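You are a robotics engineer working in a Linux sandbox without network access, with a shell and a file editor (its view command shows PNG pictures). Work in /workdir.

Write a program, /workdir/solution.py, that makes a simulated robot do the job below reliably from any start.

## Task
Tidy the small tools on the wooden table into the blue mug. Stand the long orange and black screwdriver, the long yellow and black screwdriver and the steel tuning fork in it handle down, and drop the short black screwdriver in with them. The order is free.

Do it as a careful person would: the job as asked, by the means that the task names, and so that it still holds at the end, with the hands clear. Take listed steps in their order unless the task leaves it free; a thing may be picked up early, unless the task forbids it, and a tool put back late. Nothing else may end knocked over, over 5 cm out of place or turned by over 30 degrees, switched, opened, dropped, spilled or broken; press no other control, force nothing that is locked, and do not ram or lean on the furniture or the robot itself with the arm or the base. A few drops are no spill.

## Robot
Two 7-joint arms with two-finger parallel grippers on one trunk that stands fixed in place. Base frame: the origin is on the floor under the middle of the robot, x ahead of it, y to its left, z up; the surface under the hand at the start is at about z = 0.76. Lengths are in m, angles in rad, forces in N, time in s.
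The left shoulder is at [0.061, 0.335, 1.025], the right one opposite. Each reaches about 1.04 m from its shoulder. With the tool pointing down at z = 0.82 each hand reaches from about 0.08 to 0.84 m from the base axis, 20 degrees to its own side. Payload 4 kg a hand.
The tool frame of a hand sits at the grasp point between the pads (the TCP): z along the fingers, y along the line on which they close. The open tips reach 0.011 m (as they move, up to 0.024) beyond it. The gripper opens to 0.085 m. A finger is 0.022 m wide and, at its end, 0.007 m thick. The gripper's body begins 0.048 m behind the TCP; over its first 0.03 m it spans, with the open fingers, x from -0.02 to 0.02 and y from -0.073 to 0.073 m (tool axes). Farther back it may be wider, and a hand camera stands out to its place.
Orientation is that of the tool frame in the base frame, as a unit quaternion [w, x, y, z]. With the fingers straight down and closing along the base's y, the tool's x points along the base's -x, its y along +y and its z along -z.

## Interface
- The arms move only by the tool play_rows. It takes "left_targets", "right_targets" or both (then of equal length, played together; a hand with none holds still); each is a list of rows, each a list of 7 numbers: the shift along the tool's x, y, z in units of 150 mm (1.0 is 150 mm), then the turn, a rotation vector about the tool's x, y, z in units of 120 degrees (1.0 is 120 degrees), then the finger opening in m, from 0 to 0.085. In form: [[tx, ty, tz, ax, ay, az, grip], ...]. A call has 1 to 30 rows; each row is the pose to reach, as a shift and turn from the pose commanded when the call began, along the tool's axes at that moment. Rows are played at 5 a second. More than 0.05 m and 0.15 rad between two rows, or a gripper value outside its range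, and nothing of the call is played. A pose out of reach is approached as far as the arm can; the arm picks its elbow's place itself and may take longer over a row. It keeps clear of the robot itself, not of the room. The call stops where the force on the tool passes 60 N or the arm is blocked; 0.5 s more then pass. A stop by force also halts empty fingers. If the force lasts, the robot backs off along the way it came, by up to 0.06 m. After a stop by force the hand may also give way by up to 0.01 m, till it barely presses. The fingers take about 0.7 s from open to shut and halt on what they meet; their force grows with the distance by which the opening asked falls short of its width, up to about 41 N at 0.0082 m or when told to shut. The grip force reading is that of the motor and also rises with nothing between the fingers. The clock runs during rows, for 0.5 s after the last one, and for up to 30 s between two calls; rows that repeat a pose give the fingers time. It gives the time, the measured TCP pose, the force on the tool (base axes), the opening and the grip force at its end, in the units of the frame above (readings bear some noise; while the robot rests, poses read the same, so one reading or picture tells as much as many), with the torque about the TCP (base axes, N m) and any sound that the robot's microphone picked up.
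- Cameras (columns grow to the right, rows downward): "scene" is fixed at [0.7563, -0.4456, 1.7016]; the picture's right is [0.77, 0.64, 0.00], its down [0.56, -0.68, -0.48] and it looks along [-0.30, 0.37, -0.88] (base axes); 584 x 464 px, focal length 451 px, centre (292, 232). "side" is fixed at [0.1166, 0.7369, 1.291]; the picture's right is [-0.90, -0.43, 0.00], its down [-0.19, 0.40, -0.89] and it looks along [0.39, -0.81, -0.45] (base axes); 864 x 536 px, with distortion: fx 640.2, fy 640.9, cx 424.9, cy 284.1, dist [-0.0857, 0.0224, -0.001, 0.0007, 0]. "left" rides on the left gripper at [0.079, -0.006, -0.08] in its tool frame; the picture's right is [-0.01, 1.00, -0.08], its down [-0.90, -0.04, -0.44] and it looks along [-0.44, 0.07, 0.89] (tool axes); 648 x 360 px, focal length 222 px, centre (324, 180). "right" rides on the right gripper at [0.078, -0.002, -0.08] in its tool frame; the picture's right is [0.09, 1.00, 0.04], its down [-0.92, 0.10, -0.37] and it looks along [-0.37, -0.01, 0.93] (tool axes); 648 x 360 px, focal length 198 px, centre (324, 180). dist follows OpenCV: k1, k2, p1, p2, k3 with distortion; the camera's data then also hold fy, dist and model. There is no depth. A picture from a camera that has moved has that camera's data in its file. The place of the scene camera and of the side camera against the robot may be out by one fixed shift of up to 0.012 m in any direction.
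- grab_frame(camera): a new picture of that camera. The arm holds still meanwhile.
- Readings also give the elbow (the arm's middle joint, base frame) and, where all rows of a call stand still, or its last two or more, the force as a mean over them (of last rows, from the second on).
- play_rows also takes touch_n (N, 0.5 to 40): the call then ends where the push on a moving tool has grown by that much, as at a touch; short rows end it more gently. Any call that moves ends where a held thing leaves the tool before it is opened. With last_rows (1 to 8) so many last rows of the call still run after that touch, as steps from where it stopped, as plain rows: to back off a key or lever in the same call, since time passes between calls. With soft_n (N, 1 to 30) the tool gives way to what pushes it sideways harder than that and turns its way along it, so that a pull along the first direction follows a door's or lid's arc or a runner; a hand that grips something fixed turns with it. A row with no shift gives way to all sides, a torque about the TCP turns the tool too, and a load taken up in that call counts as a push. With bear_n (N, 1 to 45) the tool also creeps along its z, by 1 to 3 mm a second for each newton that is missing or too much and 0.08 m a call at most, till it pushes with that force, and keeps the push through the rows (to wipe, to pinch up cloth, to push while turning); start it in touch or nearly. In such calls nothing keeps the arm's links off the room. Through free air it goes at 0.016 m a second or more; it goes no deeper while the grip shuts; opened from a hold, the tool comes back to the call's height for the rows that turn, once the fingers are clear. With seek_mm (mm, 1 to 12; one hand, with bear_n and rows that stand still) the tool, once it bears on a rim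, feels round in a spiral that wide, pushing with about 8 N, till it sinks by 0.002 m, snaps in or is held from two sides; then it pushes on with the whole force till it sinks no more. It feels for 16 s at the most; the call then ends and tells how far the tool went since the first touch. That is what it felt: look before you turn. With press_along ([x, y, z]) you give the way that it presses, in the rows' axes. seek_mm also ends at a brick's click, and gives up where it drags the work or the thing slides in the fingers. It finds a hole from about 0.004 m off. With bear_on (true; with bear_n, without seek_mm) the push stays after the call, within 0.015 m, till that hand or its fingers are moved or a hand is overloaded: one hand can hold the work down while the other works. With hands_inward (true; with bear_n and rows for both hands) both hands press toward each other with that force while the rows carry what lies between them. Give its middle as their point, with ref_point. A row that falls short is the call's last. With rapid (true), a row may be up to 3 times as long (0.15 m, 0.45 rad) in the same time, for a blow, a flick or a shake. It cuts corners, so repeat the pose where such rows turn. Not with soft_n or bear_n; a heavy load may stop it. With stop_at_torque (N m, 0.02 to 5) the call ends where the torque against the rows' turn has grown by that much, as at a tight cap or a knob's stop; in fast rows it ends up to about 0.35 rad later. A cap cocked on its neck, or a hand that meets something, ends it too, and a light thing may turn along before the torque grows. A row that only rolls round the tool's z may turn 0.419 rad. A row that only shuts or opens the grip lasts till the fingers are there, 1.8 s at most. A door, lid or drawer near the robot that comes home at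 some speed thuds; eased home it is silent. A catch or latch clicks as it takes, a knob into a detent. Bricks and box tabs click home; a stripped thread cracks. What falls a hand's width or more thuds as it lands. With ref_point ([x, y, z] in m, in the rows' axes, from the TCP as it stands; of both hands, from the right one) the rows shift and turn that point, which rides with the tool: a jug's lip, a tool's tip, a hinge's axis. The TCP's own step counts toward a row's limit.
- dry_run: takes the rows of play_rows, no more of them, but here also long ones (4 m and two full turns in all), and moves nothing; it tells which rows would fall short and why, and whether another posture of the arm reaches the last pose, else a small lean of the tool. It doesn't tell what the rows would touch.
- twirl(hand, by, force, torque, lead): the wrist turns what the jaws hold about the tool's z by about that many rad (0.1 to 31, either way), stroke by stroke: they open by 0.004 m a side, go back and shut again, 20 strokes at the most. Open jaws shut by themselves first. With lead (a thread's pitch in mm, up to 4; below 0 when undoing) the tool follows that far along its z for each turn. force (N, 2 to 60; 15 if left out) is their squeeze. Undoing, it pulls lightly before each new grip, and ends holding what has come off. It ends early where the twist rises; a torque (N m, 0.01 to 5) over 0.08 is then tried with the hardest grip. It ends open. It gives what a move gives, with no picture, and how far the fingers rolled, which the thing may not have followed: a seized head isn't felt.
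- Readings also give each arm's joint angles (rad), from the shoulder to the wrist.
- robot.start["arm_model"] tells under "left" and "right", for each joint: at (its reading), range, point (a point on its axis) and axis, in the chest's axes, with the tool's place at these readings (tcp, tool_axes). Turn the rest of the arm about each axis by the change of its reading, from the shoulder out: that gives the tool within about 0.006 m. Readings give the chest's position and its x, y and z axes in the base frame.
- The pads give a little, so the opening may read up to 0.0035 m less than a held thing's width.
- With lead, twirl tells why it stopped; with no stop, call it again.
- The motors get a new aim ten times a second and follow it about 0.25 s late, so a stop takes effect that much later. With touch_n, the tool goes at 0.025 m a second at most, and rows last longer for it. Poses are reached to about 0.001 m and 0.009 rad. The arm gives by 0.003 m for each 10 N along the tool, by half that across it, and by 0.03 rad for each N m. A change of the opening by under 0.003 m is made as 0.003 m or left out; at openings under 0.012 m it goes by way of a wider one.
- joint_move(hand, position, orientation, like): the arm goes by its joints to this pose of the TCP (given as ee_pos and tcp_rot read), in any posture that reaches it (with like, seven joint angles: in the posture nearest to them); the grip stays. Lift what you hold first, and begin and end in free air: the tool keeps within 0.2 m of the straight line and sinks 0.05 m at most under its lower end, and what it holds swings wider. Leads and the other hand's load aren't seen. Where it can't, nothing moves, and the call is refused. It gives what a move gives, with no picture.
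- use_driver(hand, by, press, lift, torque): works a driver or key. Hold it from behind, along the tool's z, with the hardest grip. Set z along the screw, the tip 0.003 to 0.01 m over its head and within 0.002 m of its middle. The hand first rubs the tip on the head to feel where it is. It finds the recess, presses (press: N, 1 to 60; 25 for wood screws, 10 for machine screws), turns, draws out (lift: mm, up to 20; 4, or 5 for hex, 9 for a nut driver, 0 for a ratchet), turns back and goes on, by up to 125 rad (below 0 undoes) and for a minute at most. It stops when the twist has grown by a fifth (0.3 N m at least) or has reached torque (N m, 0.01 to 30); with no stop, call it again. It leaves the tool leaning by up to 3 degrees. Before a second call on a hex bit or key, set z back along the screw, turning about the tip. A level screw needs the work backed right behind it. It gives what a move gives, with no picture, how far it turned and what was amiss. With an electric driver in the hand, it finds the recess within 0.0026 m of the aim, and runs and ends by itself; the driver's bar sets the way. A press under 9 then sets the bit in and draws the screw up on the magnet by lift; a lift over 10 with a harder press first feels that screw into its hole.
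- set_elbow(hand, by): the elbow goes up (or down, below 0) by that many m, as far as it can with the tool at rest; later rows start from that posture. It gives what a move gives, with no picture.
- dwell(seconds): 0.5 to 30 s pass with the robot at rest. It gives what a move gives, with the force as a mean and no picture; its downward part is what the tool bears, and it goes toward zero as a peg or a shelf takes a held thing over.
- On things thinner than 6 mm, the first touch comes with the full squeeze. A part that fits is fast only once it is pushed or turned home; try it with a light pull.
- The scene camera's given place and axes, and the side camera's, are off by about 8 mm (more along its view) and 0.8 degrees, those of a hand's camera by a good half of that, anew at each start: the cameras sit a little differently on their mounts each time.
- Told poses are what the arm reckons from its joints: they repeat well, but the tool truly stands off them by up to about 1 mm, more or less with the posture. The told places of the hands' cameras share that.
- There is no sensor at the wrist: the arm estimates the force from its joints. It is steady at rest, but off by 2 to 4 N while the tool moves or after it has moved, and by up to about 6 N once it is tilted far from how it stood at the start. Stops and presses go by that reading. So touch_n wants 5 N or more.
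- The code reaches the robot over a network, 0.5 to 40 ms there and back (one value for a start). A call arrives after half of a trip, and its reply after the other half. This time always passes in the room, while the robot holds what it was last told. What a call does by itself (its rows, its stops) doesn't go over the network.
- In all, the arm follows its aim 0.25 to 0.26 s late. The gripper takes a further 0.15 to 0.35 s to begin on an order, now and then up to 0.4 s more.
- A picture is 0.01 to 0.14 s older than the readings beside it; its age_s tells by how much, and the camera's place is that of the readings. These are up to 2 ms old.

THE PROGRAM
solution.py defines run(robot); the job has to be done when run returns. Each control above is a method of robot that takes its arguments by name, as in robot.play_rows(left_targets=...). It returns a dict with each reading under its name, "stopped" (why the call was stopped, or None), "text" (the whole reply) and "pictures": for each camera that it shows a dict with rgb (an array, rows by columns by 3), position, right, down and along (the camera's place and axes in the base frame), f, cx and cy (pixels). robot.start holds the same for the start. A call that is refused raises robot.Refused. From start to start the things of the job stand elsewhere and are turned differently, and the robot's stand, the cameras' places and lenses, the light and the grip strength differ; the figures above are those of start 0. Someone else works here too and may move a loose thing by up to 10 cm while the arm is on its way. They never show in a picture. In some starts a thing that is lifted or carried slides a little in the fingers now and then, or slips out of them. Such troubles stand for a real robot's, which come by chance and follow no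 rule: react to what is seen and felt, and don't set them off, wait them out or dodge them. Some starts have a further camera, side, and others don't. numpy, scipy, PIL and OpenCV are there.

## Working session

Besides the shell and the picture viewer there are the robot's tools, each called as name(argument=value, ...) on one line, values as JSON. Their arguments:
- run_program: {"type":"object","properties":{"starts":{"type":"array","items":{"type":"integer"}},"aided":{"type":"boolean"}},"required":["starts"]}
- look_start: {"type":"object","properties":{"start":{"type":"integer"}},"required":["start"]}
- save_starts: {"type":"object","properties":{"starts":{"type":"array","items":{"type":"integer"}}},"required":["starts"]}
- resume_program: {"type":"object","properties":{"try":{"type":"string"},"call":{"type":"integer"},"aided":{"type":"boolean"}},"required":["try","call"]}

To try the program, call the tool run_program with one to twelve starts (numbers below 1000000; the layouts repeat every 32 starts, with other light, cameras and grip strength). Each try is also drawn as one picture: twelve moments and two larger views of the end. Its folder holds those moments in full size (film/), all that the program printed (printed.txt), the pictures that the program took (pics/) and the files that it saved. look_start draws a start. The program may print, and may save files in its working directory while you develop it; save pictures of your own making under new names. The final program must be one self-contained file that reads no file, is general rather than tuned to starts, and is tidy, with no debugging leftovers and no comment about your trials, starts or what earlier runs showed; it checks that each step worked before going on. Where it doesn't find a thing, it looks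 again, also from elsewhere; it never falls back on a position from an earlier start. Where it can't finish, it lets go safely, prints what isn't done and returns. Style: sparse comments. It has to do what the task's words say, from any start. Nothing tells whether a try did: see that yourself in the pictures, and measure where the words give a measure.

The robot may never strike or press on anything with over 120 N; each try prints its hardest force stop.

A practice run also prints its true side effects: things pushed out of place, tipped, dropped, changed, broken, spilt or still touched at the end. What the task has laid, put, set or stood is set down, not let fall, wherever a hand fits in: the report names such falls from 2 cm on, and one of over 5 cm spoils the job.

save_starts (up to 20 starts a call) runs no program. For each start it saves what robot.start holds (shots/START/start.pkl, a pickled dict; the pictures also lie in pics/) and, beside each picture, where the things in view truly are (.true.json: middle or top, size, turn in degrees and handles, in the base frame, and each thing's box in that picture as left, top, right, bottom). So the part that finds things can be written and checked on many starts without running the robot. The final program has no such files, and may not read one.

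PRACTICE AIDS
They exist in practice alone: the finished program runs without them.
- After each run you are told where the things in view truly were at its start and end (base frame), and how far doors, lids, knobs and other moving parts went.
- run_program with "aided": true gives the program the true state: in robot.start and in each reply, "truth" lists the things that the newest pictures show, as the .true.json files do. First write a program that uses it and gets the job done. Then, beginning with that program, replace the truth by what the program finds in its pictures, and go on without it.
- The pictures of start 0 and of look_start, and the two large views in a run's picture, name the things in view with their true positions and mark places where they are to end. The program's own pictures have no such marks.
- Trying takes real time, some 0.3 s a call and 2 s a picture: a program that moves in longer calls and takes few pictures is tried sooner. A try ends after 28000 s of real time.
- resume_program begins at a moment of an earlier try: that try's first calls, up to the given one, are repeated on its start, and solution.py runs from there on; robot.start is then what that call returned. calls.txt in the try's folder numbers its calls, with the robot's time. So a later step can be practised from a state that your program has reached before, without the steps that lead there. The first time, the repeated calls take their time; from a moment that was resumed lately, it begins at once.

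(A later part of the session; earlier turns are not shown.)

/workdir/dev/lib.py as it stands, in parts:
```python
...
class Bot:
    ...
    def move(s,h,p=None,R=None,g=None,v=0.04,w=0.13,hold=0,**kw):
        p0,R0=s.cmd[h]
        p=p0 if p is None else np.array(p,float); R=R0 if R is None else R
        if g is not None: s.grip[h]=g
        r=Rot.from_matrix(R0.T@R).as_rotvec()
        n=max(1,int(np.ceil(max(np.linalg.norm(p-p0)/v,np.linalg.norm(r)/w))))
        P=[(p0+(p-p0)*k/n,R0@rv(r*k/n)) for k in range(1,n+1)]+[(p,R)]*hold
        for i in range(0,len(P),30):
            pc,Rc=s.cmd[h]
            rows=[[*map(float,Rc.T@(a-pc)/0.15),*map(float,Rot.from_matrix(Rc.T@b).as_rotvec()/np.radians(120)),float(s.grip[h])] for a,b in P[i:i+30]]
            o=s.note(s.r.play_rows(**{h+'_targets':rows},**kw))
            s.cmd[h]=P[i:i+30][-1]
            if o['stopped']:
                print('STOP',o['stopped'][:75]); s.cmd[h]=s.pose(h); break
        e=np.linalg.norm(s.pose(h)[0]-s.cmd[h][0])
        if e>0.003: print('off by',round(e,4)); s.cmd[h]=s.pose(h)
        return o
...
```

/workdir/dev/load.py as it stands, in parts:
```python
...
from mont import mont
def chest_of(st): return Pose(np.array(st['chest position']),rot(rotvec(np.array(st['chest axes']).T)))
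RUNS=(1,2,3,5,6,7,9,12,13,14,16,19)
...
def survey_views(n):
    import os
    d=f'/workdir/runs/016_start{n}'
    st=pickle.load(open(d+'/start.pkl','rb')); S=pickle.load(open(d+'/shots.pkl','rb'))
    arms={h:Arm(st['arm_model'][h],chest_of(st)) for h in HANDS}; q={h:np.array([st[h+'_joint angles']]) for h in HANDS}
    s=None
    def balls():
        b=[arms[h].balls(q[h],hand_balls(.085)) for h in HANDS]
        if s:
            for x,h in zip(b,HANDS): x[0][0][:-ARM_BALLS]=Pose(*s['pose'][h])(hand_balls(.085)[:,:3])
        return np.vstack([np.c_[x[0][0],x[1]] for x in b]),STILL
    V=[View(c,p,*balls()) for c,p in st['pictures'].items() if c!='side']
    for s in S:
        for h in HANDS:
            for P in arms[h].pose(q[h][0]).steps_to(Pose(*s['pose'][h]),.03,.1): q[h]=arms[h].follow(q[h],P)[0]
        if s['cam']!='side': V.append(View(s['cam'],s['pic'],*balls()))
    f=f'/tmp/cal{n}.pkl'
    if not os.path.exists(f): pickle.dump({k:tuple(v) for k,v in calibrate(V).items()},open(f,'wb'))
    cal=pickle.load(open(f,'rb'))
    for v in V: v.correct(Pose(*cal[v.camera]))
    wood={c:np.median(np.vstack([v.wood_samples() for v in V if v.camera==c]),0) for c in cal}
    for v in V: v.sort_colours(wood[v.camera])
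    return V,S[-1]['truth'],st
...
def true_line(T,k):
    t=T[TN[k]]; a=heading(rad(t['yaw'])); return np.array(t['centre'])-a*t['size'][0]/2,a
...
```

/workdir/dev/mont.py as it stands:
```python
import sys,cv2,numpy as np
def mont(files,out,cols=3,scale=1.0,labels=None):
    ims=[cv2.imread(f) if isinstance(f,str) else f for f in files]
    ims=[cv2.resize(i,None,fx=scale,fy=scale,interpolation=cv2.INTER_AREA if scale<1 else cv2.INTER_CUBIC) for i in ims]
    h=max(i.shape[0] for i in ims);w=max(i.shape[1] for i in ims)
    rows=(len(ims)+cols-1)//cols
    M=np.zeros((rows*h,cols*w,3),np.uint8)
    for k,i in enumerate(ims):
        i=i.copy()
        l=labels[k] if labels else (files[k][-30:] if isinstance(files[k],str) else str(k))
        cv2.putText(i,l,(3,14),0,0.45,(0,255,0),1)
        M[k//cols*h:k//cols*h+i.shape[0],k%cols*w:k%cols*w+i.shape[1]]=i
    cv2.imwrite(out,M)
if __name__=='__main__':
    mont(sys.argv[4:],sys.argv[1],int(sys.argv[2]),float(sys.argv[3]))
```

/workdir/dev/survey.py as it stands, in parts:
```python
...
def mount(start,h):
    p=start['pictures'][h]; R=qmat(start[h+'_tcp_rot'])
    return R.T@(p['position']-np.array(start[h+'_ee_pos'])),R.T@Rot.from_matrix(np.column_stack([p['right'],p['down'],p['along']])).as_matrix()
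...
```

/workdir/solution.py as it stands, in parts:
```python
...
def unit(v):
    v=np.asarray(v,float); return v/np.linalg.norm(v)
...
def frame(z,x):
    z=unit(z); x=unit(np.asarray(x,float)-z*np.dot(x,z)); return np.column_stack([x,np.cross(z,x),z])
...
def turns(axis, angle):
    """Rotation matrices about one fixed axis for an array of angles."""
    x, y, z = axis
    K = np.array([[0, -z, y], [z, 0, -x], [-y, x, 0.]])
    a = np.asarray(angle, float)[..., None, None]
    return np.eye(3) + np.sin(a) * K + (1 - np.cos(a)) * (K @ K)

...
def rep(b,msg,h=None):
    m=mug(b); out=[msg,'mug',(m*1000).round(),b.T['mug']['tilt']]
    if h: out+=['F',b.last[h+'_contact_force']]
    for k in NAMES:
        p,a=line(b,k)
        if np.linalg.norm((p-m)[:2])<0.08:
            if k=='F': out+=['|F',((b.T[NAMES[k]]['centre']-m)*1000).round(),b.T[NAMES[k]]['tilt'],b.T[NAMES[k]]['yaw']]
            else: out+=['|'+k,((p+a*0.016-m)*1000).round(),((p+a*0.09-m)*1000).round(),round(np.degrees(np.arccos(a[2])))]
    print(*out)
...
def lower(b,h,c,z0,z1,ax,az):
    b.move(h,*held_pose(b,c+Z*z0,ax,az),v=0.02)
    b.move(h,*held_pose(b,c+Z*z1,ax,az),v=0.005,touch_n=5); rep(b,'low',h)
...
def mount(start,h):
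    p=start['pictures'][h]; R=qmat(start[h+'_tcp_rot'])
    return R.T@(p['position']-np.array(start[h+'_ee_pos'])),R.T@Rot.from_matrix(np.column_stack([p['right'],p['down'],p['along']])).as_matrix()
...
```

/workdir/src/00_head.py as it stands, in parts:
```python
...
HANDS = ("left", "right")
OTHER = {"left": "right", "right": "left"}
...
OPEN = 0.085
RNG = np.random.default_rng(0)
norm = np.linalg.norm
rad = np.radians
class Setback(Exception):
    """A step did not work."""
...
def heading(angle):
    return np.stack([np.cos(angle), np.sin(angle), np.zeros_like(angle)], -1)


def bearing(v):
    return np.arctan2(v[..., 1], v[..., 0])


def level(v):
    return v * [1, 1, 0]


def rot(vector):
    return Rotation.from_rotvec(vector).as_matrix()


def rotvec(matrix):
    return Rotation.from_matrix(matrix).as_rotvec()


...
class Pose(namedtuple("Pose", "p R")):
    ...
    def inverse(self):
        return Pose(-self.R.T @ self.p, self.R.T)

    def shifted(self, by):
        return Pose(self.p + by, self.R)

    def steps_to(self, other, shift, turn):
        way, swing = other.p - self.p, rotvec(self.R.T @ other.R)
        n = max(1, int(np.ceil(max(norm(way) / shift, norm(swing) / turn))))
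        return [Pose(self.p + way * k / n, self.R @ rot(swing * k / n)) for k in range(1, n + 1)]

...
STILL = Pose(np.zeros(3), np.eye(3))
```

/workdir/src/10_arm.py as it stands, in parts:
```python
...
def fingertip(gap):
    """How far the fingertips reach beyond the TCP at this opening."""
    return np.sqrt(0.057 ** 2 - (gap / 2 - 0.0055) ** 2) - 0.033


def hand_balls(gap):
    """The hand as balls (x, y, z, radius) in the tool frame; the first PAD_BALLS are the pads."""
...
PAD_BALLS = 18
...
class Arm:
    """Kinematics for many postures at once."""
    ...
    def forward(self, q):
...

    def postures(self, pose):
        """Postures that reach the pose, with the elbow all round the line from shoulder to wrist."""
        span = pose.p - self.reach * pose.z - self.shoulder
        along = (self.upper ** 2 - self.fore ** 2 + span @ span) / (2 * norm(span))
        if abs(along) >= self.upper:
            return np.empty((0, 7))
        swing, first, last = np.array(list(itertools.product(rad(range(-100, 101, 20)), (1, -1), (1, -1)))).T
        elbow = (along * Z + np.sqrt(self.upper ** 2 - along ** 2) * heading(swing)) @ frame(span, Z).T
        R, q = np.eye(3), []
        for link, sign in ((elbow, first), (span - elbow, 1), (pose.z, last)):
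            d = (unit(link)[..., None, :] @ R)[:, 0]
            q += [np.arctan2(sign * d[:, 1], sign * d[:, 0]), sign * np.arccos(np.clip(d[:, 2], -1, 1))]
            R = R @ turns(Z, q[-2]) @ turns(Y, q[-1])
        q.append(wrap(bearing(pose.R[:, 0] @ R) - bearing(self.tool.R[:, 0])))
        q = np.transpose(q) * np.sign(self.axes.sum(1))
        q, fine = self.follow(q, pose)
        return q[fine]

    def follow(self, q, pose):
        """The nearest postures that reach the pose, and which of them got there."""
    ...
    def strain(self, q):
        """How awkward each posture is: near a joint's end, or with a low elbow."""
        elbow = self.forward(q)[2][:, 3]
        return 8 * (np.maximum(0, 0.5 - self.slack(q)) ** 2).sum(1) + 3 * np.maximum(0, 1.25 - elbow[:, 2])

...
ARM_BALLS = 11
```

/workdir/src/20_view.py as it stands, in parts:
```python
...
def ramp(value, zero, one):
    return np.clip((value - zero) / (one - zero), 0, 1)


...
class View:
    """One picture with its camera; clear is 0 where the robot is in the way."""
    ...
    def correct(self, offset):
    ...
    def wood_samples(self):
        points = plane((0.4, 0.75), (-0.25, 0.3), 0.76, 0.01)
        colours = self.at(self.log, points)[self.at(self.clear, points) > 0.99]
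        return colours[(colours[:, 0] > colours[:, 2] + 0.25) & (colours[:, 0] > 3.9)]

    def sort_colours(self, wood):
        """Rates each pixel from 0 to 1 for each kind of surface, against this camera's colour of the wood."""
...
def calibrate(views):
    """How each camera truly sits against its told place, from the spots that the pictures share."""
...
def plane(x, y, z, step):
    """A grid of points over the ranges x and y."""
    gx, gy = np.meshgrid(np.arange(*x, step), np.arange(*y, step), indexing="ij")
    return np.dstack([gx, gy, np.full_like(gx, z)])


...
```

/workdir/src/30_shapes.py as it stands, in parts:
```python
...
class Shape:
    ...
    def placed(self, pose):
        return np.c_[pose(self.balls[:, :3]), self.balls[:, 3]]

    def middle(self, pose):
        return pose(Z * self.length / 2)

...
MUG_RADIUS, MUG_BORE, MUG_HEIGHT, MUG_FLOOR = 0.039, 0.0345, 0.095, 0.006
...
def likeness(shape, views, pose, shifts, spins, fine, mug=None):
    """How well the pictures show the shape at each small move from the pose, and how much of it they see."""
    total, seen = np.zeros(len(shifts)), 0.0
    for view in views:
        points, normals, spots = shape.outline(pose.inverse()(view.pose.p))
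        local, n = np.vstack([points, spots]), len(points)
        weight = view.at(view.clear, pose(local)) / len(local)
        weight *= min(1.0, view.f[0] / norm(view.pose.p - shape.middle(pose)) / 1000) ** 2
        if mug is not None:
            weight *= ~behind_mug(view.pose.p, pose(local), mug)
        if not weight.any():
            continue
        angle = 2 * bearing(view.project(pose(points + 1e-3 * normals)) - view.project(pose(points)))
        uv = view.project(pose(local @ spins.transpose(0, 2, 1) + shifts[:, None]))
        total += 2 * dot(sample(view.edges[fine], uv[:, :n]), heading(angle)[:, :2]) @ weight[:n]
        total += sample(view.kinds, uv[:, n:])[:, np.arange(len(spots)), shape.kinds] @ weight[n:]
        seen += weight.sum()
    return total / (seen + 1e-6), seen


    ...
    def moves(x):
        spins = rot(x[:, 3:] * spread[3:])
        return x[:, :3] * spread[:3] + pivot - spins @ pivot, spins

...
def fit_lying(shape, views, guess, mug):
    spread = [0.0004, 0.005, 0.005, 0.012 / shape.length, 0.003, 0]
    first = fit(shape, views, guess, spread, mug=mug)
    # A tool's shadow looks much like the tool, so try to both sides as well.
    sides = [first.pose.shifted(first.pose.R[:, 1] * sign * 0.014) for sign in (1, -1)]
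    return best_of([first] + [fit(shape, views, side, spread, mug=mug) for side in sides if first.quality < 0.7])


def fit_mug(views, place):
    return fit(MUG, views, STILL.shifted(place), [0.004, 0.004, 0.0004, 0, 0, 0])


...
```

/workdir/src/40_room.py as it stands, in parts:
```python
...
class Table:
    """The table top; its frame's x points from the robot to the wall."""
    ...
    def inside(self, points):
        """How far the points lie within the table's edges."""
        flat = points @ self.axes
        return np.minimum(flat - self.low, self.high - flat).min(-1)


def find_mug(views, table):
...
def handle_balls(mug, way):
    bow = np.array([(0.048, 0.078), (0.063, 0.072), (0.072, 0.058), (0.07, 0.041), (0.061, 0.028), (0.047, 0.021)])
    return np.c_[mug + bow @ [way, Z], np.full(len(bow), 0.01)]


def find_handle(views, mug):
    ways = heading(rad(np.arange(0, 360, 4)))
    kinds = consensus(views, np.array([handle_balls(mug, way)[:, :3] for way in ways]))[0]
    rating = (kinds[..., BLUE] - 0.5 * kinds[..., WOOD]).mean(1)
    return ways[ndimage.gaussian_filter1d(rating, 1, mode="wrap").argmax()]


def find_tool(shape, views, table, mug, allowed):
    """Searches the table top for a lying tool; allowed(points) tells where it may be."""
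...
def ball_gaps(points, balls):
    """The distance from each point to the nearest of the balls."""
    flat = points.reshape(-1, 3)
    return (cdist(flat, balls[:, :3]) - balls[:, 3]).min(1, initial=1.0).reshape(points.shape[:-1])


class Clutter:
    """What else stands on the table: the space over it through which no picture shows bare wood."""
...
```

View /tmp/m2.png

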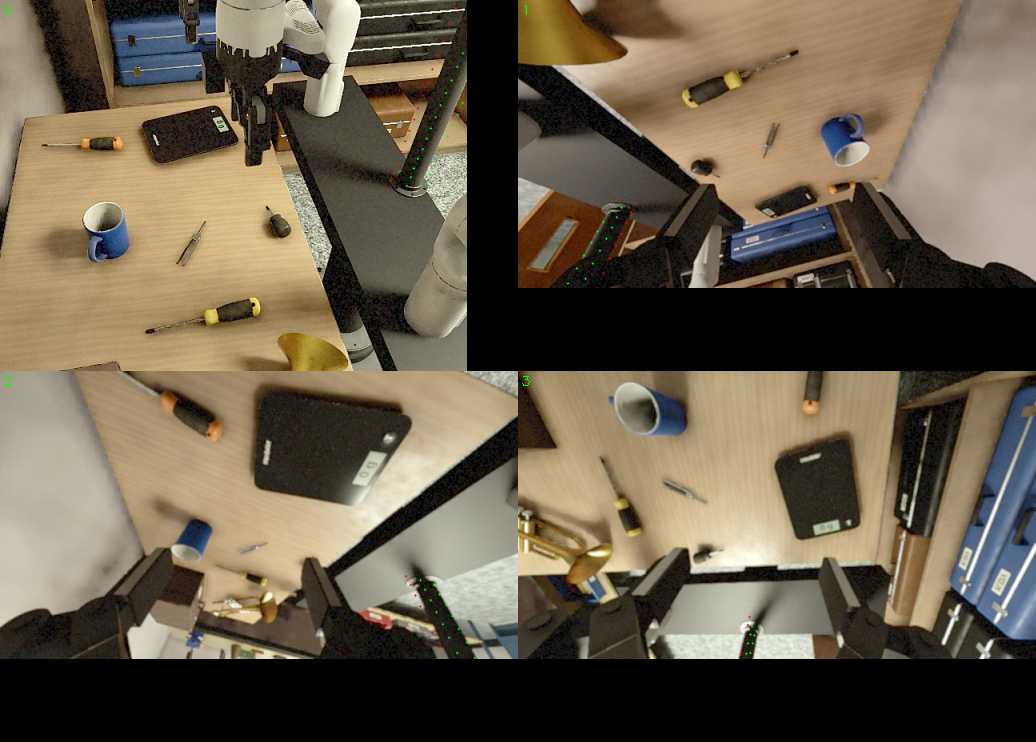

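```bash
cd /workdir && python3 - <<'E'
f='/workdir/src/30_shapes.py'; s=open(f).read()
s=s.replace("""    sides = [first.pose.shifted(first.pose.R[:, 1] * sign * 0.014) for sign in (1, -1)]
""","""    tip = first.pose(Z * shape.length)
    sides = [first.pose.turned(Z * sign * 0.02 / shape.length, tip) for sign in (1, -1)]
""")
open(f,'w').write(s)
f='/workdir/src/00_head.py'; s=open(f).read()
s=s.replace("""    def steps_to(""","""    def turned(self, by, about):
        return Pose(about + rot(by) @ (self.p - about), rot(by) @ self.R)

    def steps_to(""")
open(f,'w').write(s)
E
cat > src/50_body.py <<'E'
# ---------------------------------------------------------------- moving


class Body:
    """The robot's readings and plain moves."""

    def __init__(self, robot):
        self.robot, self.state = robot, robot.start
        chest = Pose(np.array(self.state["chest position"]), rot(rotvec(np.array(self.state["chest axes"]).T)))
        self.arms = {hand: Arm(self.state["arm_model"][hand], chest) for hand in HANDS}
        self.gap = dict.fromkeys(HANDS, OPEN)
        self.offsets, self.woods = {}, {}

    def pose(self, hand):
        axes = Rotation.from_quat(np.roll(self.state[hand + "_tcp_rot"], -1)).as_matrix()
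        return Pose(np.array(self.state[hand + "_ee_pos"], float), axes)

    def joints(self, hand):
        return np.array(self.state[hand + "_joint angles"], float)

    def width(self, hand):
        return float(np.clip(self.state[hand + "_width"], 0, OPEN))

    def balls(self, hand):
        shape = hand_balls(self.width(hand))
        centres, radii = self.arms[hand].balls(self.joints(hand)[None], shape)
        return np.c_[np.vstack([self.pose(hand)(shape[:, :3]), centres[0, -ARM_BALLS:]]), radii]

    def view(self, camera, picture=None):
        picture = picture or self.robot.grab_frame(camera=camera)["pictures"][camera]
        view = View(camera, picture, np.vstack([self.balls(hand) for hand in HANDS]), self.offsets.get(camera, STILL))
        if self.woods:
            view.sort_colours(self.woods[camera])
        return view

    def play(self, paths, **options):
        """Takes each hand through its poses; gives the reason if the robot stopped short."""
        for first in range(0, min(map(len, paths.values())), 30):
            rows = {}
            for hand, path in paths.items():
                steps = (self.pose(hand).inverse() @ pose for pose in path[first:first + 30])
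                rows[hand + "_targets"] = [np.r_[p / 0.15, rotvec(R) / rad(120), self.gap[hand]].tolist()
                                           for p, R in steps]
            self.state = self.robot.play_rows(**rows, **options)
            if self.state["stopped"]:
                return self.state["stopped"]
        return None

    def move(self, hand, *poses, step=0.02):
        legs = zip((self.pose(hand), *poses), poses)
        stopped = self.play({hand: [pose for a, b in legs for pose in a.steps_to(b, step, min(0.1, 5 * step))]})
        if stopped or norm(self.pose(hand).p - poses[-1].p) > 0.008:
            raise Setback(stopped or "the arm fell short")

    def feel(self, hand, pose, force=5, step=0.004):
        """Moves gently toward the pose; tells whether something was met on the way."""
        return bool(self.play({hand: self.pose(hand).steps_to(pose, step, 0.03)}, touch_n=force))

    def grip(self, hand, gap):
        self.gap[hand] = float(np.clip(gap, 0, OPEN))
        self.play({hand: [self.pose(hand)] * 2})

    def joint_move(self, hand, q):
        p, R = self.arms[hand].pose(q)
        try:
            self.state = self.robot.joint_move(hand=hand, position=p.tolist(), like=q.tolist(),
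                                               orientation=np.roll(Rotation.from_matrix(R).as_quat(), 1).tolist())
        except self.robot.Refused:
            start = self.joints(hand)
            way = np.linspace(start, q, 2 + int(abs(q - start).sum() / 0.1))[1:]
            self.move(hand, *map(self.arms[hand].pose, way), step=0.04)
        if self.state["stopped"]:
            raise Setback(self.state["stopped"])


LEVERS = np.array([0.8, 0.8, 0.55, 0.55, 0.3, 0.35, 0.15])
PACE = np.array([1, 1, 1, 1, 0.6, 0.6, 0.35])


def effort(a, b):
    return norm((a - b) * PACE, axis=-1)


class Space:
    """Where everything is, and which ways the arms can take among it."""

    def __init__(self, body, table, mug, handle):
        self.body, self.table, self.mug, self.handle = body, table, mug, handle
        self.lying, self.standing, self.held, self.clutter = {}, {}, {}, None
        self.trunk = np.array([(-0.05, 0, z, 0.04) for z in np.arange(0.75, 1.8, 0.05)]
                              + [(*arm.shoulder[:2], z, 0.06) for arm in body.arms.values() for z in (0.8, 0.87, 0.94)])

    def things(self, skip=None):
        tools = [shape.placed(pose) for shape, pose in {**self.lying, **self.standing}.items() if shape is not skip]
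        return np.vstack([handle_balls(self.mug, self.handle), *tools])

    def gaps(self, points, skip=None):
        """The distance from each point to the nearest thing other than the table top and the robot."""
        flat, off = points @ self.table.axes, points - self.mug
        out, over = norm(off[..., :2], axis=-1) - MUG_RADIUS, off[..., 2] - MUG_HEIGHT
        return np.min([self.table.high[0] - flat[..., 0], flat[..., 1] - self.table.low[1] + 0.35,
                       np.where((out > 0) & (over > 0), np.hypot(out, over), np.maximum(out, over)),
                       ball_gaps(points, self.things(skip)), self.clutter.gaps(points)], 0)

    def hand_room(self, poses, shape, skip=None):
        """The least room round the hand alone at these poses; its pads may touch the table."""
        centres = np.array([pose(shape[:, :3]) for pose in poses])
        above = centres[:, PAD_BALLS:, 2] - self.table.z - shape[PAD_BALLS:, 3]
        return min(above.min(), (self.gaps(centres, skip) - shape[:, 3]).min())

    def room(self, hand, q, shape, others, skip=None):
        """The least room round the whole arm in each posture; others: the balls of the other arm."""
        centres, radii = self.body.arms[hand].balls(q, shape)
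        gaps = np.minimum(self.gaps(centres, skip), centres[..., 2] - self.table.z + 0.03 * (radii < 0.009))
        gaps = np.minimum(gaps, ball_gaps(centres, others) - 0.02) - radii
        gaps[:, -ARM_BALLS:] -= 0.02
        trunk = ball_gaps(centres[:, :-4], self.trunk) - radii[:-4] - 0.02
        own = norm(centres[:, :-ARM_BALLS, None] - centres[:, None, -6:], axis=3) - radii[:-ARM_BALLS, None] - 0.08
        return np.min([gaps.min(1), trunk.min(1), own.min((1, 2)), 0.3 + centres[..., 0].min(1)], 0)

    def chains(self, hand, poses, shape, others, skip=None):
        """Postures from which the hand can go straight through the poses: first and last postures, and a cost."""
        arm, nothing = self.body.arms[hand], (np.empty((0, 7)), np.empty((0, 7)), np.empty(0))
        path = [poses[0]] + [pose for a, b in zip(poses, poses[1:]) for pose in a.steps_to(b, 0.02, 0.1)]
        if not all(map(arm.within_reach, poses)) or self.hand_room(path, shape, skip) < 0:
            return nothing
        first = q = arm.postures(path[0])
        cost = np.zeros(len(q))
        for pose in path[:-1:2] + path[-1:]:
            if not len(q):
                return nothing
            q, fine = arm.follow(q, pose)
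            room = self.room(hand, q, shape, others, skip)
            cost = np.maximum(cost, arm.strain(q) + 2 * ramp(room, 0.015, 0) ** 2)
            first, q, cost = (a[fine & (room >= 0)] for a in (first, q, cost))
        return first, q, cost

    def load(self, hand):
        return [shape.placed(hold) for shape, hold in [self.held[hand]]] if hand in self.held else []

    def route(self, hand, goal):
        """Postures that lead to the goal clear of everything; a load stays low and over the table."""
        arm, start, others = self.body.arms[hand], self.body.joints(hand), self.body.balls(OTHER[hand])
        shape = np.vstack([hand_balls(self.body.width(hand)), *self.load(hand)])

        def room(q):
            p, R = arm.forward(q)[:2]
            spots = p[:, None] + shape[:, :3] @ R.transpose(0, 2, 1)
            least = np.minimum(self.room(hand, q, shape, others), (spots[..., 2] - shape[:, 3]).min(1) - self.table.z)
            if hand in self.held:
                load = p + R @ self.held[hand][0].middle(self.held[hand][1])
                least = np.min([least, 0.4 * self.table.inside(load), self.table.z + 0.36 - load[:, 2]], 0)
            return least, spots[:, ::6]

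        at_ends, end_spots = room(np.array([start, goal]))

        def free(q):
            least, spots = room(q)
            away = norm(spots[:, None] - end_spots, axis=3).max(2)
            return least > np.minimum(0.025, (at_ends - 0.002 + 0.12 * away).min(1))

        def joined(a, b):
            q = np.linspace(a, b, 3 + int(norm((b - a) * LEVERS) / 0.012))
            return free(q[2::5]).all() and free(q).all()

        def shortened(path):
            if len(path) < 3:
                return path
            last = next((k for k in range(len(path) - 1, 1, -1) if joined(path[0], path[k])), 1)
            return path[:1] + shortened(path[last:])

        if joined(start, goal):
            return [goal]
        trees = [[start]], [[goal]]
        for width in np.repeat([0.15, 0.3, 0.5, 0.8], 2):
            vias = start + (goal - start) * RNG.uniform(size=(60, 1)) + width * RNG.normal(size=(60, 7)) / PACE
            vias = np.clip(vias, arm.low + 0.12, arm.high - 0.12)
            vias = vias[free(vias)]
            for via in vias[np.argsort(effort(start, vias) + effort(vias, goal))][:30]:
                nearest = [min(tree, key=lambda path: effort(path[-1], via)) for tree in trees]
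                links = [joined(path[-1], via) for path in nearest]
                if all(links):
                    return shortened(nearest[0] + [via] + nearest[1][::-1])[1:]
                if any(links):
                    trees[links.index(True)].append(nearest[links.index(True)] + [via])
        return None

    def travel(self, hand, goals, costs):
        """Takes the arm to the handiest of the goal postures."""
        body = self.body
        for _ in range(3):
            order = np.argsort(costs + 0.5 * effort(body.joints(hand), goals))[:7:3]
            path = next(filter(None, (self.route(hand, goal) for goal in goals[order])), None)
            if path is None:
                break
            steps = [q for a, b in zip([body.joints(hand), *path], path)
                     for q in np.linspace(a, b, 2 + int(abs((b - a) * PACE).max() / 0.55))[1:]]
            for q in steps:
                body.joint_move(hand, q)
                if effort(body.joints(hand), q) > 0.15:
                    break
            if q is steps[-1]:
                return
        raise Setback("no clear way for the arm")
E
python3 - <<'E'
f='/workdir/src/10_arm.py'; s=open(f).read()
s=s.replace('''    def postures(self, pose):''','''    def within_reach(self, pose):
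        return 0.26 < norm(pose.p - self.reach * pose.z - self.shoulder) < self.upper + self.fore - 0.001

    def postures(self, pose):''').replace('''        if abs(along) >= self.upper:
            return np.empty((0, 7))
''','')
open(f,'w').write(s)
E
```

```text
(no output)
```

```bash
cd /workdir && cat > src/60_plan.py <<'E'
# ---------------------------------------------------------------- choosing grasps and places

Grasp = namedtuple("Grasp", "hold gap width cost")
Option = namedtuple("Option", "cost hand grasp postures costs")


def make_grasp(shape, place, tilt, roll, up):
    """A pinch across the lying tool; the hand leans by tilt, and has its camera, toward the end that up names."""
    nearest = shape.balls[abs(shape.balls[:, 2] - place).argmin()]
    width = 2 * (abs(nearest[1]) + nearest[3])
    gap = width + (0.018 if abs(roll) < 15 else 0.008)
    R = turns(Z, rad(roll)) @ frame(-np.cos(rad(tilt)) * X - np.sin(rad(tilt)) * up * Z, up * Z)
    bite, lying = 0.007, shape.lying(0 * X, X, 0)
    hand = Pose(place * Z - R[:, 2] * (fingertip(width) - bite), R)
    corners = [(x, s * (g / 2 + 0.007), fingertip(g)) for g in (gap, width) for x in (-0.011, 0.011) for s in (1, -1)]
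    back = max(0, 0.0004 - (lying @ hand)(np.array(corners))[:, 2].min()) / -(lying @ hand).z[2]
    if bite - back < (0 if shape is FORK else 0.0018):
        return None
    cost = (tilt / 35) ** 2 + (roll / 20) ** 2 + (back / 0.005) ** 2
    return Grasp(hand.shifted(-back * R[:, 2]).inverse(), gap, width, cost)


def grasps(shape, *choices):
    made = (make_grasp(shape, *choice) for choice in itertools.product(*choices))
    return sorted(filter(None, made), key=lambda grasp: grasp.cost)


def standing_grasps(shape):
    """Grasps that leave the end free that goes into the mug."""
    if shape is FORK:
        return grasps(shape, [0.11], (0, 10), [0], [1])
    if shape is STUBBY:
        return grasps(shape, [0.017], (6, 16, 26, 36), (0, -12, 12), [-1])
    return grasps(shape, [0.126], (0, 10, 20, 28), (0, -10, 10), [1])


def moving_grasps(shape):
    if shape is FORK:
        return grasps(shape, (0.06, 0.085, 0.11), (0, -10, 10), (0, -5, 5), (1, -1))
    places = [0.02] if shape is STUBBY else (0.045, 0.09, 0.122)
    return grasps(shape, places, range(-45, 46, 15), (0, -10, 10, -18, 18, -23, 23, -27, 27), (1, -1))


def squared(hold):
    """The same hold with the tool's x toward the hand, as the pads leave it."""
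    return Pose(hold.p, frame(hold.z, -Z))


def pick_path(at):
    """The hand's way down to a pose at the table and up again."""
    near = at.shifted(0.012 * Z - 0.022 * at.z)
    return [at.shifted(0.045 * Z - 0.055 * at.z), near, at]


def aim_camera(mount, eye, target, right):
    return Pose(eye, frame(target - eye, right)) @ mount.inverse()


class Planner:
    def __init__(self, space):
        self.space, self.body = space, space.body
        self.rest, self.resting = {}, {}
        for hand, arm in self.body.arms.items():
            inward = heading(-0.8 * SIDE[hand])
            q = arm.postures(Pose(arm.shoulder + [0.24, 0.04 * SIDE[hand], 0.13], frame(0.35 * inward - Z, -inward)))
            self.rest[hand] = q[arm.forward(q)[2][:, 3, 2] > arm.forward(q)[2][:, 3, 2].max() - 0.015]
            centres, radii = arm.balls(self.rest[hand], hand_balls(OPEN))
            self.resting[hand] = np.c_[centres.mean(0), radii + 0.01]

    def seat(self, shape, way, side=1):
        """Where a tool stands in the mug when the hands come along way."""
        floor, across = self.space.mug + Z * MUG_FLOOR, side * np.cross(Z, way)
        if shape is FORK:
            return Pose(floor + 0.017 * way, frame(Z + 0.14 * way, -way))
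        if shape is STUBBY:
            return Pose(floor - 0.0165 * way + Z * 0.122, frame(-Z, -way))
        return Pose(floor + 0.002 * way + 0.0162 * across, frame(Z + 0.04 * across, -way))

    def mug_path(self, shape, hold, seat):
        """The hand's way from beside the mug, over its rim and down to the seat."""
        at = seat @ squared(hold).inverse()
        over = at.shifted(Z * (self.space.mug[2] + MUG_HEIGHT + 0.025 - shape.placed(seat)[:, 2].min()))
        return [over.shifted(0.08 * unit(level(seat.R[:, 0]))), over, at]

    def picks(self, shape, pose, hand, grasp):
        path = pick_path(pose @ grasp.hold.inverse())
        return self.space.chains(hand, path, hand_balls(grasp.gap), self.resting[OTHER[hand]], shape)

    def puts(self, shape, seat, hand, hold, width):
        path = self.mug_path(shape, hold, seat)
        path.append(path[-1].shifted(-0.08 * path[-1].z))
        return self.space.chains(hand, path, hand_balls(width), self.resting[OTHER[hand]], shape)

    def options(self, shape, pose, seats):
        """For each seat, the ways to take the tool from the pose and stand it there without changing the grip."""
        found = [[] for _ in seats]
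        for hand, grasp in itertools.product(HANDS, standing_grasps(shape)):
            postures, _, costs = self.picks(shape, pose, hand, grasp)
            for options, seat in zip(found, seats if len(postures) else []):
                later, _, later_costs = self.puts(shape, seat, hand, grasp.hold, grasp.width)
                if len(later):
                    total = grasp.cost + costs + (later_costs + 0.5 * effort(postures[:, None], later)).min(1)
                    options.append(Option(total.min(), hand, grasp, postures, total))
        return [sorted(options, key=lambda option: option.cost) for options in found]

    def choose_way(self):
        """The side from which the hands can best bring all the tools to the mug."""
        ways = heading(rad(np.arange(-90, 91, 15)))
        total = np.zeros(len(ways))
        for shape, pose in self.space.lying.items():
            seats = [self.seat(shape, way) for way in ways]
            plain = [grasp for grasp in standing_grasps(shape) if abs(grasp.hold.R[1, 0]) < 0.01]
            for k, options in enumerate(self.options(shape, pose, seats)):
                moved = [4 + grasp.cost + self.puts(shape, seats[k], hand, grasp.hold, grasp.width)[2].min(initial=50)
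                         for hand in HANDS for grasp in plain]
                total[k] += min(moved + [option.cost for option in options])
        note('ways', total)  #D
        return ways[total.argmin()]

    def better_place(self, shape, seat):
        """A way to take the tool, and a free place on the table from which it can go into the mug."""
        space, table, pose = self.space, self.space.table, self.space.lying[shape]
        takes = []
        for hand in HANDS:
            tried = ((grasp, *self.picks(shape, pose, hand, grasp)) for grasp in moving_grasps(shape))
            able = (Option(g.cost + costs.min(), hand, g, q, costs) for g, q, _, costs in tried if len(q))
            takes += itertools.islice(able, 16)
        takes.sort(key=lambda option: option.cost)
        note('takes', [(t.hand, round(t.cost, 1)) for t in takes[:8]])  #D
        places = [shape.lying(middle, way, table.z) for way in heading(rad(np.arange(0, 360, 30)))
                  for middle in plane((0.3, 0.8), (-0.3, 0.3), 0, 0.04).reshape(-1, 3)]
        points = np.array([place(shape.balls[::3, :3]) for place in places])
        room = np.minimum(space.gaps(points + 0.01 * Z, shape), table.inside(points) - 0.03).min(1)
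        change = [norm(shape.middle(place) - shape.middle(pose)) + 0.05 * norm(place.z - pose.z) for place in places]
        rating = ramp(room, 0.09, 0.03) + 2 * np.array(change)
        found = []
        for k in [k for k in np.argsort(rating) if room[k] > 0.03][:150 if takes else 0]:
            for take in takes[:10]:
                later, _, costs = self.picks(shape, places[k], take.hand, take.grasp)
                if len(later):
                    total = take.costs + (costs + 0.5 * effort(take.postures[:, None], later)).min(1)
                    found += [(rating[k] + take.grasp.cost + total.min() + option.cost, take._replace(costs=total),
                               places[k]) for option in self.options(shape, places[k], [seat])[0][:1]]
                    break
            if len(found) >= 10:
                break
        if not found:
            raise Setback(f"no hand can get at the {shape.name}")
        return min(found, key=lambda entry: entry[0])

    def lookouts(self, hand, mount, target, others, cost_of):
        """Postures from which the hand's camera sees the target, and their costs."""
        places = [(cost_of(way, rise, distance), target + distance * (np.cos(rise) * way + np.sin(rise) * Z))
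                  for way in heading(rad(np.arange(0, 360, 15))) for rise in rad([22, 36, 50, 65])
                  for distance in (0.24, 0.3, 0.38)]
        postures, costs = [np.empty((0, 7))], [np.empty(0)]
        for cost, eye in sorted(places, key=lambda place: place[0]):
            if ball_gaps(np.linspace(eye, target + 0.07 * unit(eye - target), 8), others).min() < 0.03:
                continue
            for roll in rad([0, 90, -90]):
                right = rot(roll * unit(target - eye)) @ np.cross(target - eye, Z)
                q, _, strain = self.space.chains(hand, [aim_camera(mount, eye, target, right)],
                                                 hand_balls(OPEN) + [0, 0, 0, 0.012], others)
                postures.append(q)
                costs.append(cost + strain + 0.2 * abs(roll))
            if sum(len(q) > 0 for q in postures) >= 10:
                break
        return np.vstack(postures), np.hstack(costs)
E
cat > src/70_job.py <<'E'
# ---------------------------------------------------------------- the job

SURVEY = [((0.33, 0.22, 1.08), (0.37, 0.16), 25), ((0.42, 0.19, 1.11), (0.48, 0.32), 95),
          ((0.61, 0.2, 1.08), (0.63, 0.17), 170), ((0.53, 0.38, 1.06), (0.5, 0.08), 245),
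          ((0.56, 0.2, 1.17), (0.4, 0.15), 185)]


class Job:
    def __init__(self, robot):
        self.body = Body(robot)
        self.space = self.planner = self.way = None
        self.mounts = {}

    def survey(self):
        body = self.body
        views = [body.view(camera, body.state["pictures"][camera]) for camera in (*HANDS, "scene")]
        self.mounts = {hand: body.pose(hand).inverse() @ view.told for hand, view in zip(HANDS, views)}
        for count, (eye, target, yaw) in enumerate(SURVEY):
            paths = {}
            for hand, side in SIDE.items():
                pose = aim_camera(self.mounts[hand], np.multiply(eye, [1, side, 1]),
                                  np.array([target[0], side * target[1], 0.76]), heading(rad(90 + side * yaw)))
                paths[hand] = body.pose(hand).steps_to(pose, 0.04, 0.13)
            rows = max(map(len, paths.values()))
            if body.play({hand: (path + path[-1:] * rows)[:rows + 1] for hand, path in paths.items()}):
                break
            views += [body.view(camera) for camera in HANDS + ("scene",) * (count == 0)]
        body.offsets = calibrate(views)
        body.woods = {camera: np.median(np.vstack([view.wood_samples() for view in views if view.camera == camera]), 0)
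                      for camera in body.offsets}
        for view in views:
            view.correct(body.offsets[view.camera])
            view.sort_colours(body.woods[view.camera])
        table = Table(views)
        mug = find_mug(views, table)
        place = level(mug.pose.p) + Z * table.z
        space = self.space = Space(body, table, place, find_handle(views, place))
        for shape in TOOLS:
            taken = np.vstack([space.things(), MUG.placed(mug.pose)])
            space.lying[shape] = find_tool(shape, views, table, place, lambda p: ball_gaps(p, taken) > 0.004).pose
        space.clutter = Clutter(views, table, place, space.things())
        self.planner = Planner(space)
        self.way = self.planner.choose_way()
        dump('survey', self)  #D

    def rest(self, hand):
        if self.body.width(hand) < 0.07:
            self.body.grip(hand, OPEN)
        if effort(self.body.joints(hand), self.planner.rest[hand]).min() > 0.1:
            self.space.travel(hand, self.planner.rest[hand], self.body.arms[hand].strain(self.planner.rest[hand]))

    def look(self, *cameras):
        return [self.body.view(camera) for camera in cameras]

    def pick(self, shape, option):
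        body, space, hand, grasp = self.body, self.space, option.hand, option.grasp
        note('pick', shape.name, hand, round(option.cost, 2), grasp.hold.inverse().z)  #D
        self.rest(OTHER[hand])
        space.travel(hand, option.postures, option.costs)
        body.grip(hand, OPEN)
        views = self.look(hand, "scene")
        found = fit_lying(shape, views, space.lying[shape], space.mug)
        check('hover', self, shape, found, views, space.lying[shape])  #D
        if found.quality > 0.45:
            body.gap[hand] = grasp.gap
            body.move(hand, *pick_path(found.pose @ grasp.hold.inverse())[:2])
            close = self.look(hand, "scene")
            again = fit_lying(shape, close, found.pose, space.mug)
            check('near', self, shape, again, close, found.pose)  #D
            found = fit_lying(shape, views + close, found.pose, space.mug) if again.quality > 0.45 else again
        if found.quality <= 0.45:
            body.move(hand, body.pose(hand).shifted(0.08 * Z - 0.05 * body.pose(hand).z))
            body.grip(hand, OPEN)
            taken = space.things(shape)
            space.lying[shape] = find_tool(shape, self.look(*HANDS, "scene"), space.table, space.mug,
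                                           lambda p: space.gaps(p, shape) > 0.004).pose
            return False
        path = pick_path(found.pose @ grasp.hold.inverse())
        body.move(hand, path[1])
        if body.feel(hand, path[2].shifted(-0.004 * Z * (shape is FORK))):
            note('touch', body.pose(hand).p - path[2].p, body.state[hand + '_contact_force'])  #D
            body.move(hand, body.pose(hand).shifted(Z * (0.001 + fingertip(grasp.width) - fingertip(grasp.gap))))
        note('at', body.pose(hand).p - path[2].p, body.state[hand + '_contact_force'])  #D
        body.grip(hand, 0)
        hold = squared(body.pose(hand).inverse() @ found.pose)
        note('width', body.width(hand), body.state[hand + '_contact_force'], hold.p, hold.z)  #D
        space.held[hand] = shape, Pose(hold.p * [1, 0, 1], frame(hold.z * [1, 0, 1], -Z))
        del space.lying[shape]
        body.move(hand, path[1], path[0], step=0.012)
        return True

    def lay_down(self, hand, place, grasp):
        body, space = self.body, self.space
        shape, hold = space.held[hand]
        postures, _, costs = self.planner.picks(shape, place, hand, grasp)
        space.travel(hand, postures, costs)
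        path = pick_path(place @ grasp.hold.inverse())
        body.move(hand, path[1])
        body.feel(hand, path[2])
        body.grip(hand, grasp.gap)
        del space.held[hand]
        space.lying[shape] = place
        body.move(hand, path[1], path[0], step=0.012)

    def read_mug(self, views):
        space = self.space
        found = fit_mug(views, space.mug)
        check('mug', self, MUG, found, views, STILL.shifted(space.mug))  #D
        space.mug = level(found.pose.p) + Z * space.table.z
        for shape, pose in space.standing.items():
            found = fit(shape, views, pose, [0.005, 0.005, 0.01 if shape is STUBBY else 0.003, 0.1, 0.1, 0.3 * (shape is FORK)],
                        0.02 if shape is STUBBY else 0.09, space.mug, outside(shape, space.mug), 300)
            check('standing', self, shape, found, views, pose)  #D
            space.standing[shape] = found.pose

    def put(self, hand, seat_of):
        body, space, planner, watcher = self.body, self.space, self.planner, OTHER[hand]
        shape, hold = space.held[hand]
        width = body.width(hand)
        postures, _, costs = planner.puts(shape, seat_of(), hand, hold, width)
        space.travel(hand, postures, costs)
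        path = planner.mug_path(shape, hold, seat_of())
        sweep = np.vstack([np.vstack([body.balls(hand)[:-4], shape.placed(body.pose(hand) @ hold)])
                           + [*(pose.p - path[0].p), 0] for pose in path])
        space.travel(watcher, *planner.lookouts(
            watcher, self.mounts[watcher], space.mug + 0.14 * Z - 0.035 * self.way, sweep,
            lambda way, rise, distance: 3 * (way @ self.way) ** 2 + 3 * (rise - 0.6) ** 2 + 8 * distance))
        views = self.look(watcher, hand, "scene")
        pivot = hold.inverse()(0.017 * Z)[2]
        found = fit(shape, views, body.pose(hand) @ hold, [0.003, 0.0005, 0.005, 0.005, 0.1, 0], pivot, space.mug, None, 300)
        check('held', self, shape, found, views, body.pose(hand) @ hold)  #D
        hold = body.pose(hand).inverse() @ found.pose
        space.held[hand] = shape, hold
        self.read_mug(views)
        seat = seat_of()
        path = planner.mug_path(shape, hold, seat)
        body.move(hand, path[1], path[1].shifted(-0.015 * Z))
        met = body.feel(hand, path[2].shifted(-0.002 * Z))
        note('down', met, body.pose(hand).p - path[2].p, body.state[hand + '_contact_force'], body.width(hand))  #D
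        report(self)  #D
        body.grip(hand, width + 0.006)
        body.grip(hand, width + 0.012)
        report(self)  #D
        del space.held[hand]
        space.standing[shape] = seat.shifted(-0.025 * Z * (shape is STUBBY))
        pose = body.pose(hand)
        body.move(hand, pose.shifted(-0.08 * pose.z), step=0.008)
        body.gap[hand] = OPEN
        body.move(hand, pose.shifted(0.03 * Z - 0.09 * pose.z), step=0.008)
        self.read_mug(self.look(watcher, hand, "scene"))
        report(self)  #D

    def stow(self, shape):
        side = -1 if any(tool in self.space.standing for tool in LONG) else 1
        for _ in range(4):
            seat = self.planner.seat(shape, self.way, side)
            options = self.planner.options(shape, self.space.lying[shape], [seat])[0]
            if options:
                if self.pick(shape, options[0]):
                    return self.put(options[0].hand, lambda: self.planner.seat(shape, self.way, side))
            else:
                _, take, place = self.planner.better_place(shape, seat)
                if self.pick(shape, take):
                    self.lay_down(take.hand, place, take.grasp)


def outside(shape, mug):
    def penalty(p, R):
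        centres = p[:, None] + shape.balls[:, :3] @ R.transpose(0, 2, 1) - mug
        through = (norm(centres[..., :2], axis=2) + shape.balls[:, 3] - MUG_BORE) * (centres[..., 2] < MUG_HEIGHT)
        return 20 * np.maximum(0, through.max(1) - 0.001)
    return penalty


def run(robot):
    job = Job(robot)
    job.survey()
    for shape in (FORK, *LONG, STUBBY):
        job.stow(shape)
E
cat > dev/hooks.py <<'E'

import pickle, time, io, traceback
np.set_printoptions(precision=4, suppress=True, linewidth=250, legacy='1.25')
TN = {'orange screwdriver': 'cross screwdriver', 'yellow screwdriver': 'flat screwdriver', 'short screwdriver': 'stubby screwdriver', 'tuning fork': 'tuning fork', 'mug': 'mug'}
DEV = dict(truth={}, t=0, calls=0, n=0, log=None)
class Spy:
    def __init__(s, r):
        s.r, s.start, s.Refused = r, r.start, r.Refused; s.see(r.start)
    def see(s, o):
        t = o.get('truth') or []
        for x in (t['things'] if isinstance(t, dict) else t): DEV['truth'][x['name']] = x
        DEV['t'] = o.get('t', DEV['t'])
        for c, p in (o.get('pictures') or {}).items(): DEV.setdefault('ids', {})[id(p['rgb'])] = f"{DEV['calls']:03d}_{c}"
    def __getattr__(s, name):
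        def call(**kw):
            DEV['calls'] += 1
            try: o = getattr(s.r, name)(**kw)
            except s.Refused as e:
                note('REFUSED', name, str(e)[:150]); raise
            s.see(o)
            if o.get('stopped') and 'as much as was asked' not in o['stopped']: note('STOPPED', name, o['stopped'][:100])
            for l in o.get('text', '').split('\n'):
                if 'sound' in l.lower() or 'heard' in l.lower(): note('SOUND', l[:150])
            return o
        return call
def note(*a):
    if DEV['log'] is None: print(*a)
    else: print(f"[{DEV['calls']} {DEV['t']:.0f}s]", *a, file=DEV['log'], flush=True)
def true_mug():
    t = DEV['truth']['mug']; c = np.array(t['centre']) - 0.0178 * heading(rad(t['yaw'])); c[2] = t['foot_top_z'][0]; return c
def check(tag, job, shape, found, views, guess):
    out = [tag, shape.name[:6], 'q %.2f seen %.2f' % (found.quality, found.seen), 'd', (guess.inverse()(found.pose.p) * 1000).round(1), np.degrees(rotvec(guess.R.T @ found.pose.R)).round(1)]
    t = DEV['truth'].get(TN[shape.name])
    if t:
        if shape is MUG: out += ['ERR', ((found.pose.p - true_mug()) * 1000).round(1)]
        elif shape is FORK: out += ['ERR', ((shape.middle(found.pose) - t['centre']) * 1000).round(1)]
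        elif 'handles' in t: out += ['handle,centre in fit', (found.pose.inverse()(np.array(t['handles'][0])) * 1000).round(1), (found.pose.inverse()(np.array(t['centre'])) * 1000).round(1)]
    if tag == 'standing': out += ['AT', ((found.pose(np.outer([.016, .09], Z)) - job.space.mug) @ frame(Z, job.way) * 1000).round().astype(int).tolist()]
    DEV['n'] += 1; note(f"#{DEV['n']}", *out)
    if DEV['log']:
        with open('checks.pkl', 'ab') as f:
            pickle.dump(dict(n=DEV['n'], tag=tag, shape=shape.name, guess=tuple(guess), found=(tuple(found.pose), found.quality, found.seen), mug=job.space.mug, truth=dict(DEV['truth']),
                views=[v.ident for v in views], standing={s.name: tuple(p) for s, p in job.space.standing.items()}, hands={h: tuple(job.body.pose(h)) for h in HANDS}), f)
def report(job):
    T = DEV['truth']
    if 'mug' not in T: return
    m, R = true_mug(), frame(Z, job.way); out = ['  TRUE mug', ((m - DEV.setdefault('m0', m)) * 1000).round(), T['mug']['tilt']]
    f = lambda p: ((np.array(p) - m) @ R * 1000).round().astype(int)
    for k, t in T.items():
        if k in TN.values() and k != 'mug' and norm(level(t['centre'] - m)) < 0.07:
            out += ['|', k[:4], *([f(t['handles'][0])] if 'handles' in t else []), f(t['centre']), t['tilt']]
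    note(*out)
def dump(tag, job):
    s = job.space
    d = dict(tag=tag, state={k: v for k, v in job.body.state.items() if k != 'pictures'}, start={k: v for k, v in job.body.robot.start.items() if k != 'pictures'}, offsets={k: tuple(v) for k, v in job.body.offsets.items()}, woods=job.body.woods,
             mounts={k: tuple(v) for k, v in job.mounts.items()}, table=s.table.__dict__, mug=s.mug, handle=s.handle, way=job.way, gap=dict(job.body.gap), calls=DEV['calls'],
             lying={k.name: tuple(v) for k, v in s.lying.items()}, standing={k.name: tuple(v) for k, v in s.standing.items()}, held={h: (k.name, tuple(v)) for h, (k, v) in s.held.items()},
             solid=np.packbits(s.clutter.room == 0, axis=2), corner=s.clutter.cells[0, 0, 0], truth=dict(DEV['truth']))
    if DEV['log']:
        with open('states.pkl', 'ab') as f: pickle.dump(d, f)
    if tag == 'survey': note('survey: table', round(s.table.z, 4), 'way', np.degrees(bearing(job.way)).round(), 'mug', s.mug)
_init = View.__init__
def _spy_init(self, camera, picture, balls, offset):
    _init(self, camera, picture, balls, offset); self.ident = DEV.get('ids', {}).get(id(picture['rgb']))
    if DEV['log']:
        with open('views.pkl', 'ab') as f: pickle.dump((self.ident, camera, {k: v for k, v in picture.items() if k != 'rgb'}, cv2.imencode('.png', picture['rgb'])[1], balls), f)
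View.__init__ = _spy_init
_run = run
def run(robot):
    DEV['log'] = open('log.txt', 'w')
    try: _run(Spy(robot))
    except Exception: note(traceback.format_exc()); print(traceback.format_exc()[-300:])
    note('end')
E
cat > dev/build.py <<'E'
import glob,sys
src='\n\n'.join(open(f).read() for f in sorted(glob.glob('/workdir/src/*.py')))
if sys.argv[1:]==['final']: src=''.join(l for l in src.splitlines(True) if not l.rstrip().endswith('#D'))
else: src+=open('/workdir/dev/hooks.py').read()+''.join(open(f).read() for f in sys.argv[1:])
compile(src,'solution.py','exec'); open('/workdir/solution.py','w').write(src); print(len(src.splitlines()),'lines')
E
cat > dev/t_plan.py <<'E'
exec(open('/workdir/dev/load.py').read())
import os
note=lambda *a:print('   ',*a)
SH=dict(orange=ORANGE_DRIVER,yellow=YELLOW_DRIVER,short=STUBBY,fork=FORK)
class R: pass
for n in [int(a) for a in sys.argv[1:]] or RUNS:
    V,T,st=survey_views(n); tb=Table(V); r=R(); r.start=st; body=Body(r)
    sp=Space(body,tb,level(true_mug(T))+Z*tb.z,heading(rad(T['mug']['yaw'])))
    for k,sh in SH.items(): p,a=true_line(T,k); sp.lying[sh]=sh.lying(p+a*sh.length/2,a,tb.z)
    sp.clutter=Clutter(V,tb,sp.mug,sp.things()); pl=Planner(sp); t=time.time(); np.set_printoptions(precision=1); way=pl.choose_way(); np.set_printoptions(precision=2)
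    print(n,np.degrees(bearing(way)).round(),round(time.time()-t,1))
    for sh in (FORK,*LONG,STUBBY):
        seat=pl.seat(sh,way); o=pl.options(sh,sp.lying[sh],[seat])[0]
        if o: print('  ',sh.name,o[0].hand,round(o[0].cost,1),o[0].grasp.hold.inverse().z)
        else:
            t=time.time()
            try: c,tk,place=pl.better_place(sh,seat); print('  ',sh.name,'MOVE',round(c,1),tk.hand,tk.grasp.hold.inverse().z,tk.grasp.hold.inverse().p,place.p,place.z,round(time.time()-t,1))
            except Setback as e: print('  ',e,round(time.time()-t,1))
        del sp.lying[sh]
E
echo "np.set_printoptions(legacy='1.25')" >> dev/load.py; python3 dev/t_plan.py 1 5 13 14
```

```text
    ways [216.8 216.8 216.8  63.7  11.   11.3   8.7   8.    8.2   8.4   8.6   9.   10. ]
1 15.0 24.0
   tuning fork left 2.1 [-1.  0.  0.]
   orange screwdriver left 0.8 [-0.98  0.   -0.17]
    takes [('right', 0.6), ('right', 0.6), ('right', 0.7), ('right', 0.7), ('right', 1.0), ('right', 1.0), ('right', 1.1), ('right', 1.1)]
   yellow screwdriver MOVE 2.5 right [-0.95  0.17  0.26] [ 0.02 -0.    0.04] [ 0.75 -0.15  0.77] [-0.5   0.86 -0.05] 6.3
   short screwdriver left 1.0 [-0.96  0.    0.28]
    ways [216.8  14.7   9.7   9.    8.6   8.5   8.5   8.6   8.6   8.7   8.9   9.8 216.8]
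5 0.0 24.3
   tuning fork right 2.1 [-1.  0.  0.]
   orange screwdriver right 1.0 [-0.94  0.   -0.34]
    takes [('left', 1.5), ('left', 1.5), ('right', 2.4), ('right', 2.4), ('left', 2.4), ('left', 2.4), ('left', 2.6), ('left', 2.6)]
   yellow screwdriver MOVE 3.8 left [-0.92  0.3   0.26] [ 0.02 -0.01  0.04] [ 0.69 -0.03  0.78] [ 0.5   0.86 -0.05] 2.3
   short screwdriver right 1.3 [-0.96  0.    0.28]
    ways [67.1 66.4 66.6 15.6  9.3  8.7  8.6  9.   9.2  9.5  9.2  8.8  9. ]
13 0.0 17.3
   tuning fork right 2.2 [-1.  0.  0.]
   orange screwdriver right 0.8 [-0.98  0.   -0.17]
    takes [('right', 1.8), ('right', 1.8), ('right', 2.0), ('right', 2.0), ('right', 2.4), ('right', 2.4), ('right', 2.4), ('right', 2.4)]
   yellow screwdriver MOVE 4.4 right [-0.92 -0.39  0.  ] [0.02 0.01 0.12] [0.5  0.09 0.78] [-0.   -1.   -0.05] 7.3
   short screwdriver right 1.6 [-0.94 -0.2   0.28]
    ways [216.8 216.8 216.8 216.8 216.8 216.8 216.8  12.7   9.8   9.8   9.9  11.2  66.8]
14 45.0 9.1
   tuning fork left 2.0 [-1.  0.  0.]
   orange screwdriver left 2.5 [-0.98 -0.17  0.  ]
    takes [('right', 0.1), ('right', 0.2), ('right', 0.2), ('right', 0.2), ('right', 0.2), ('right', 0.3), ('right', 0.3), ('right', 0.3)]
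   yellow screwdriver MOVE 2.0 right [-1.  0.  0.] [0.02 0.   0.04] [ 0.65 -0.23  0.78] [ 0.5   0.86 -0.05] 4.9
   short screwdriver left 1.1 [-0.96  0.    0.28]
```

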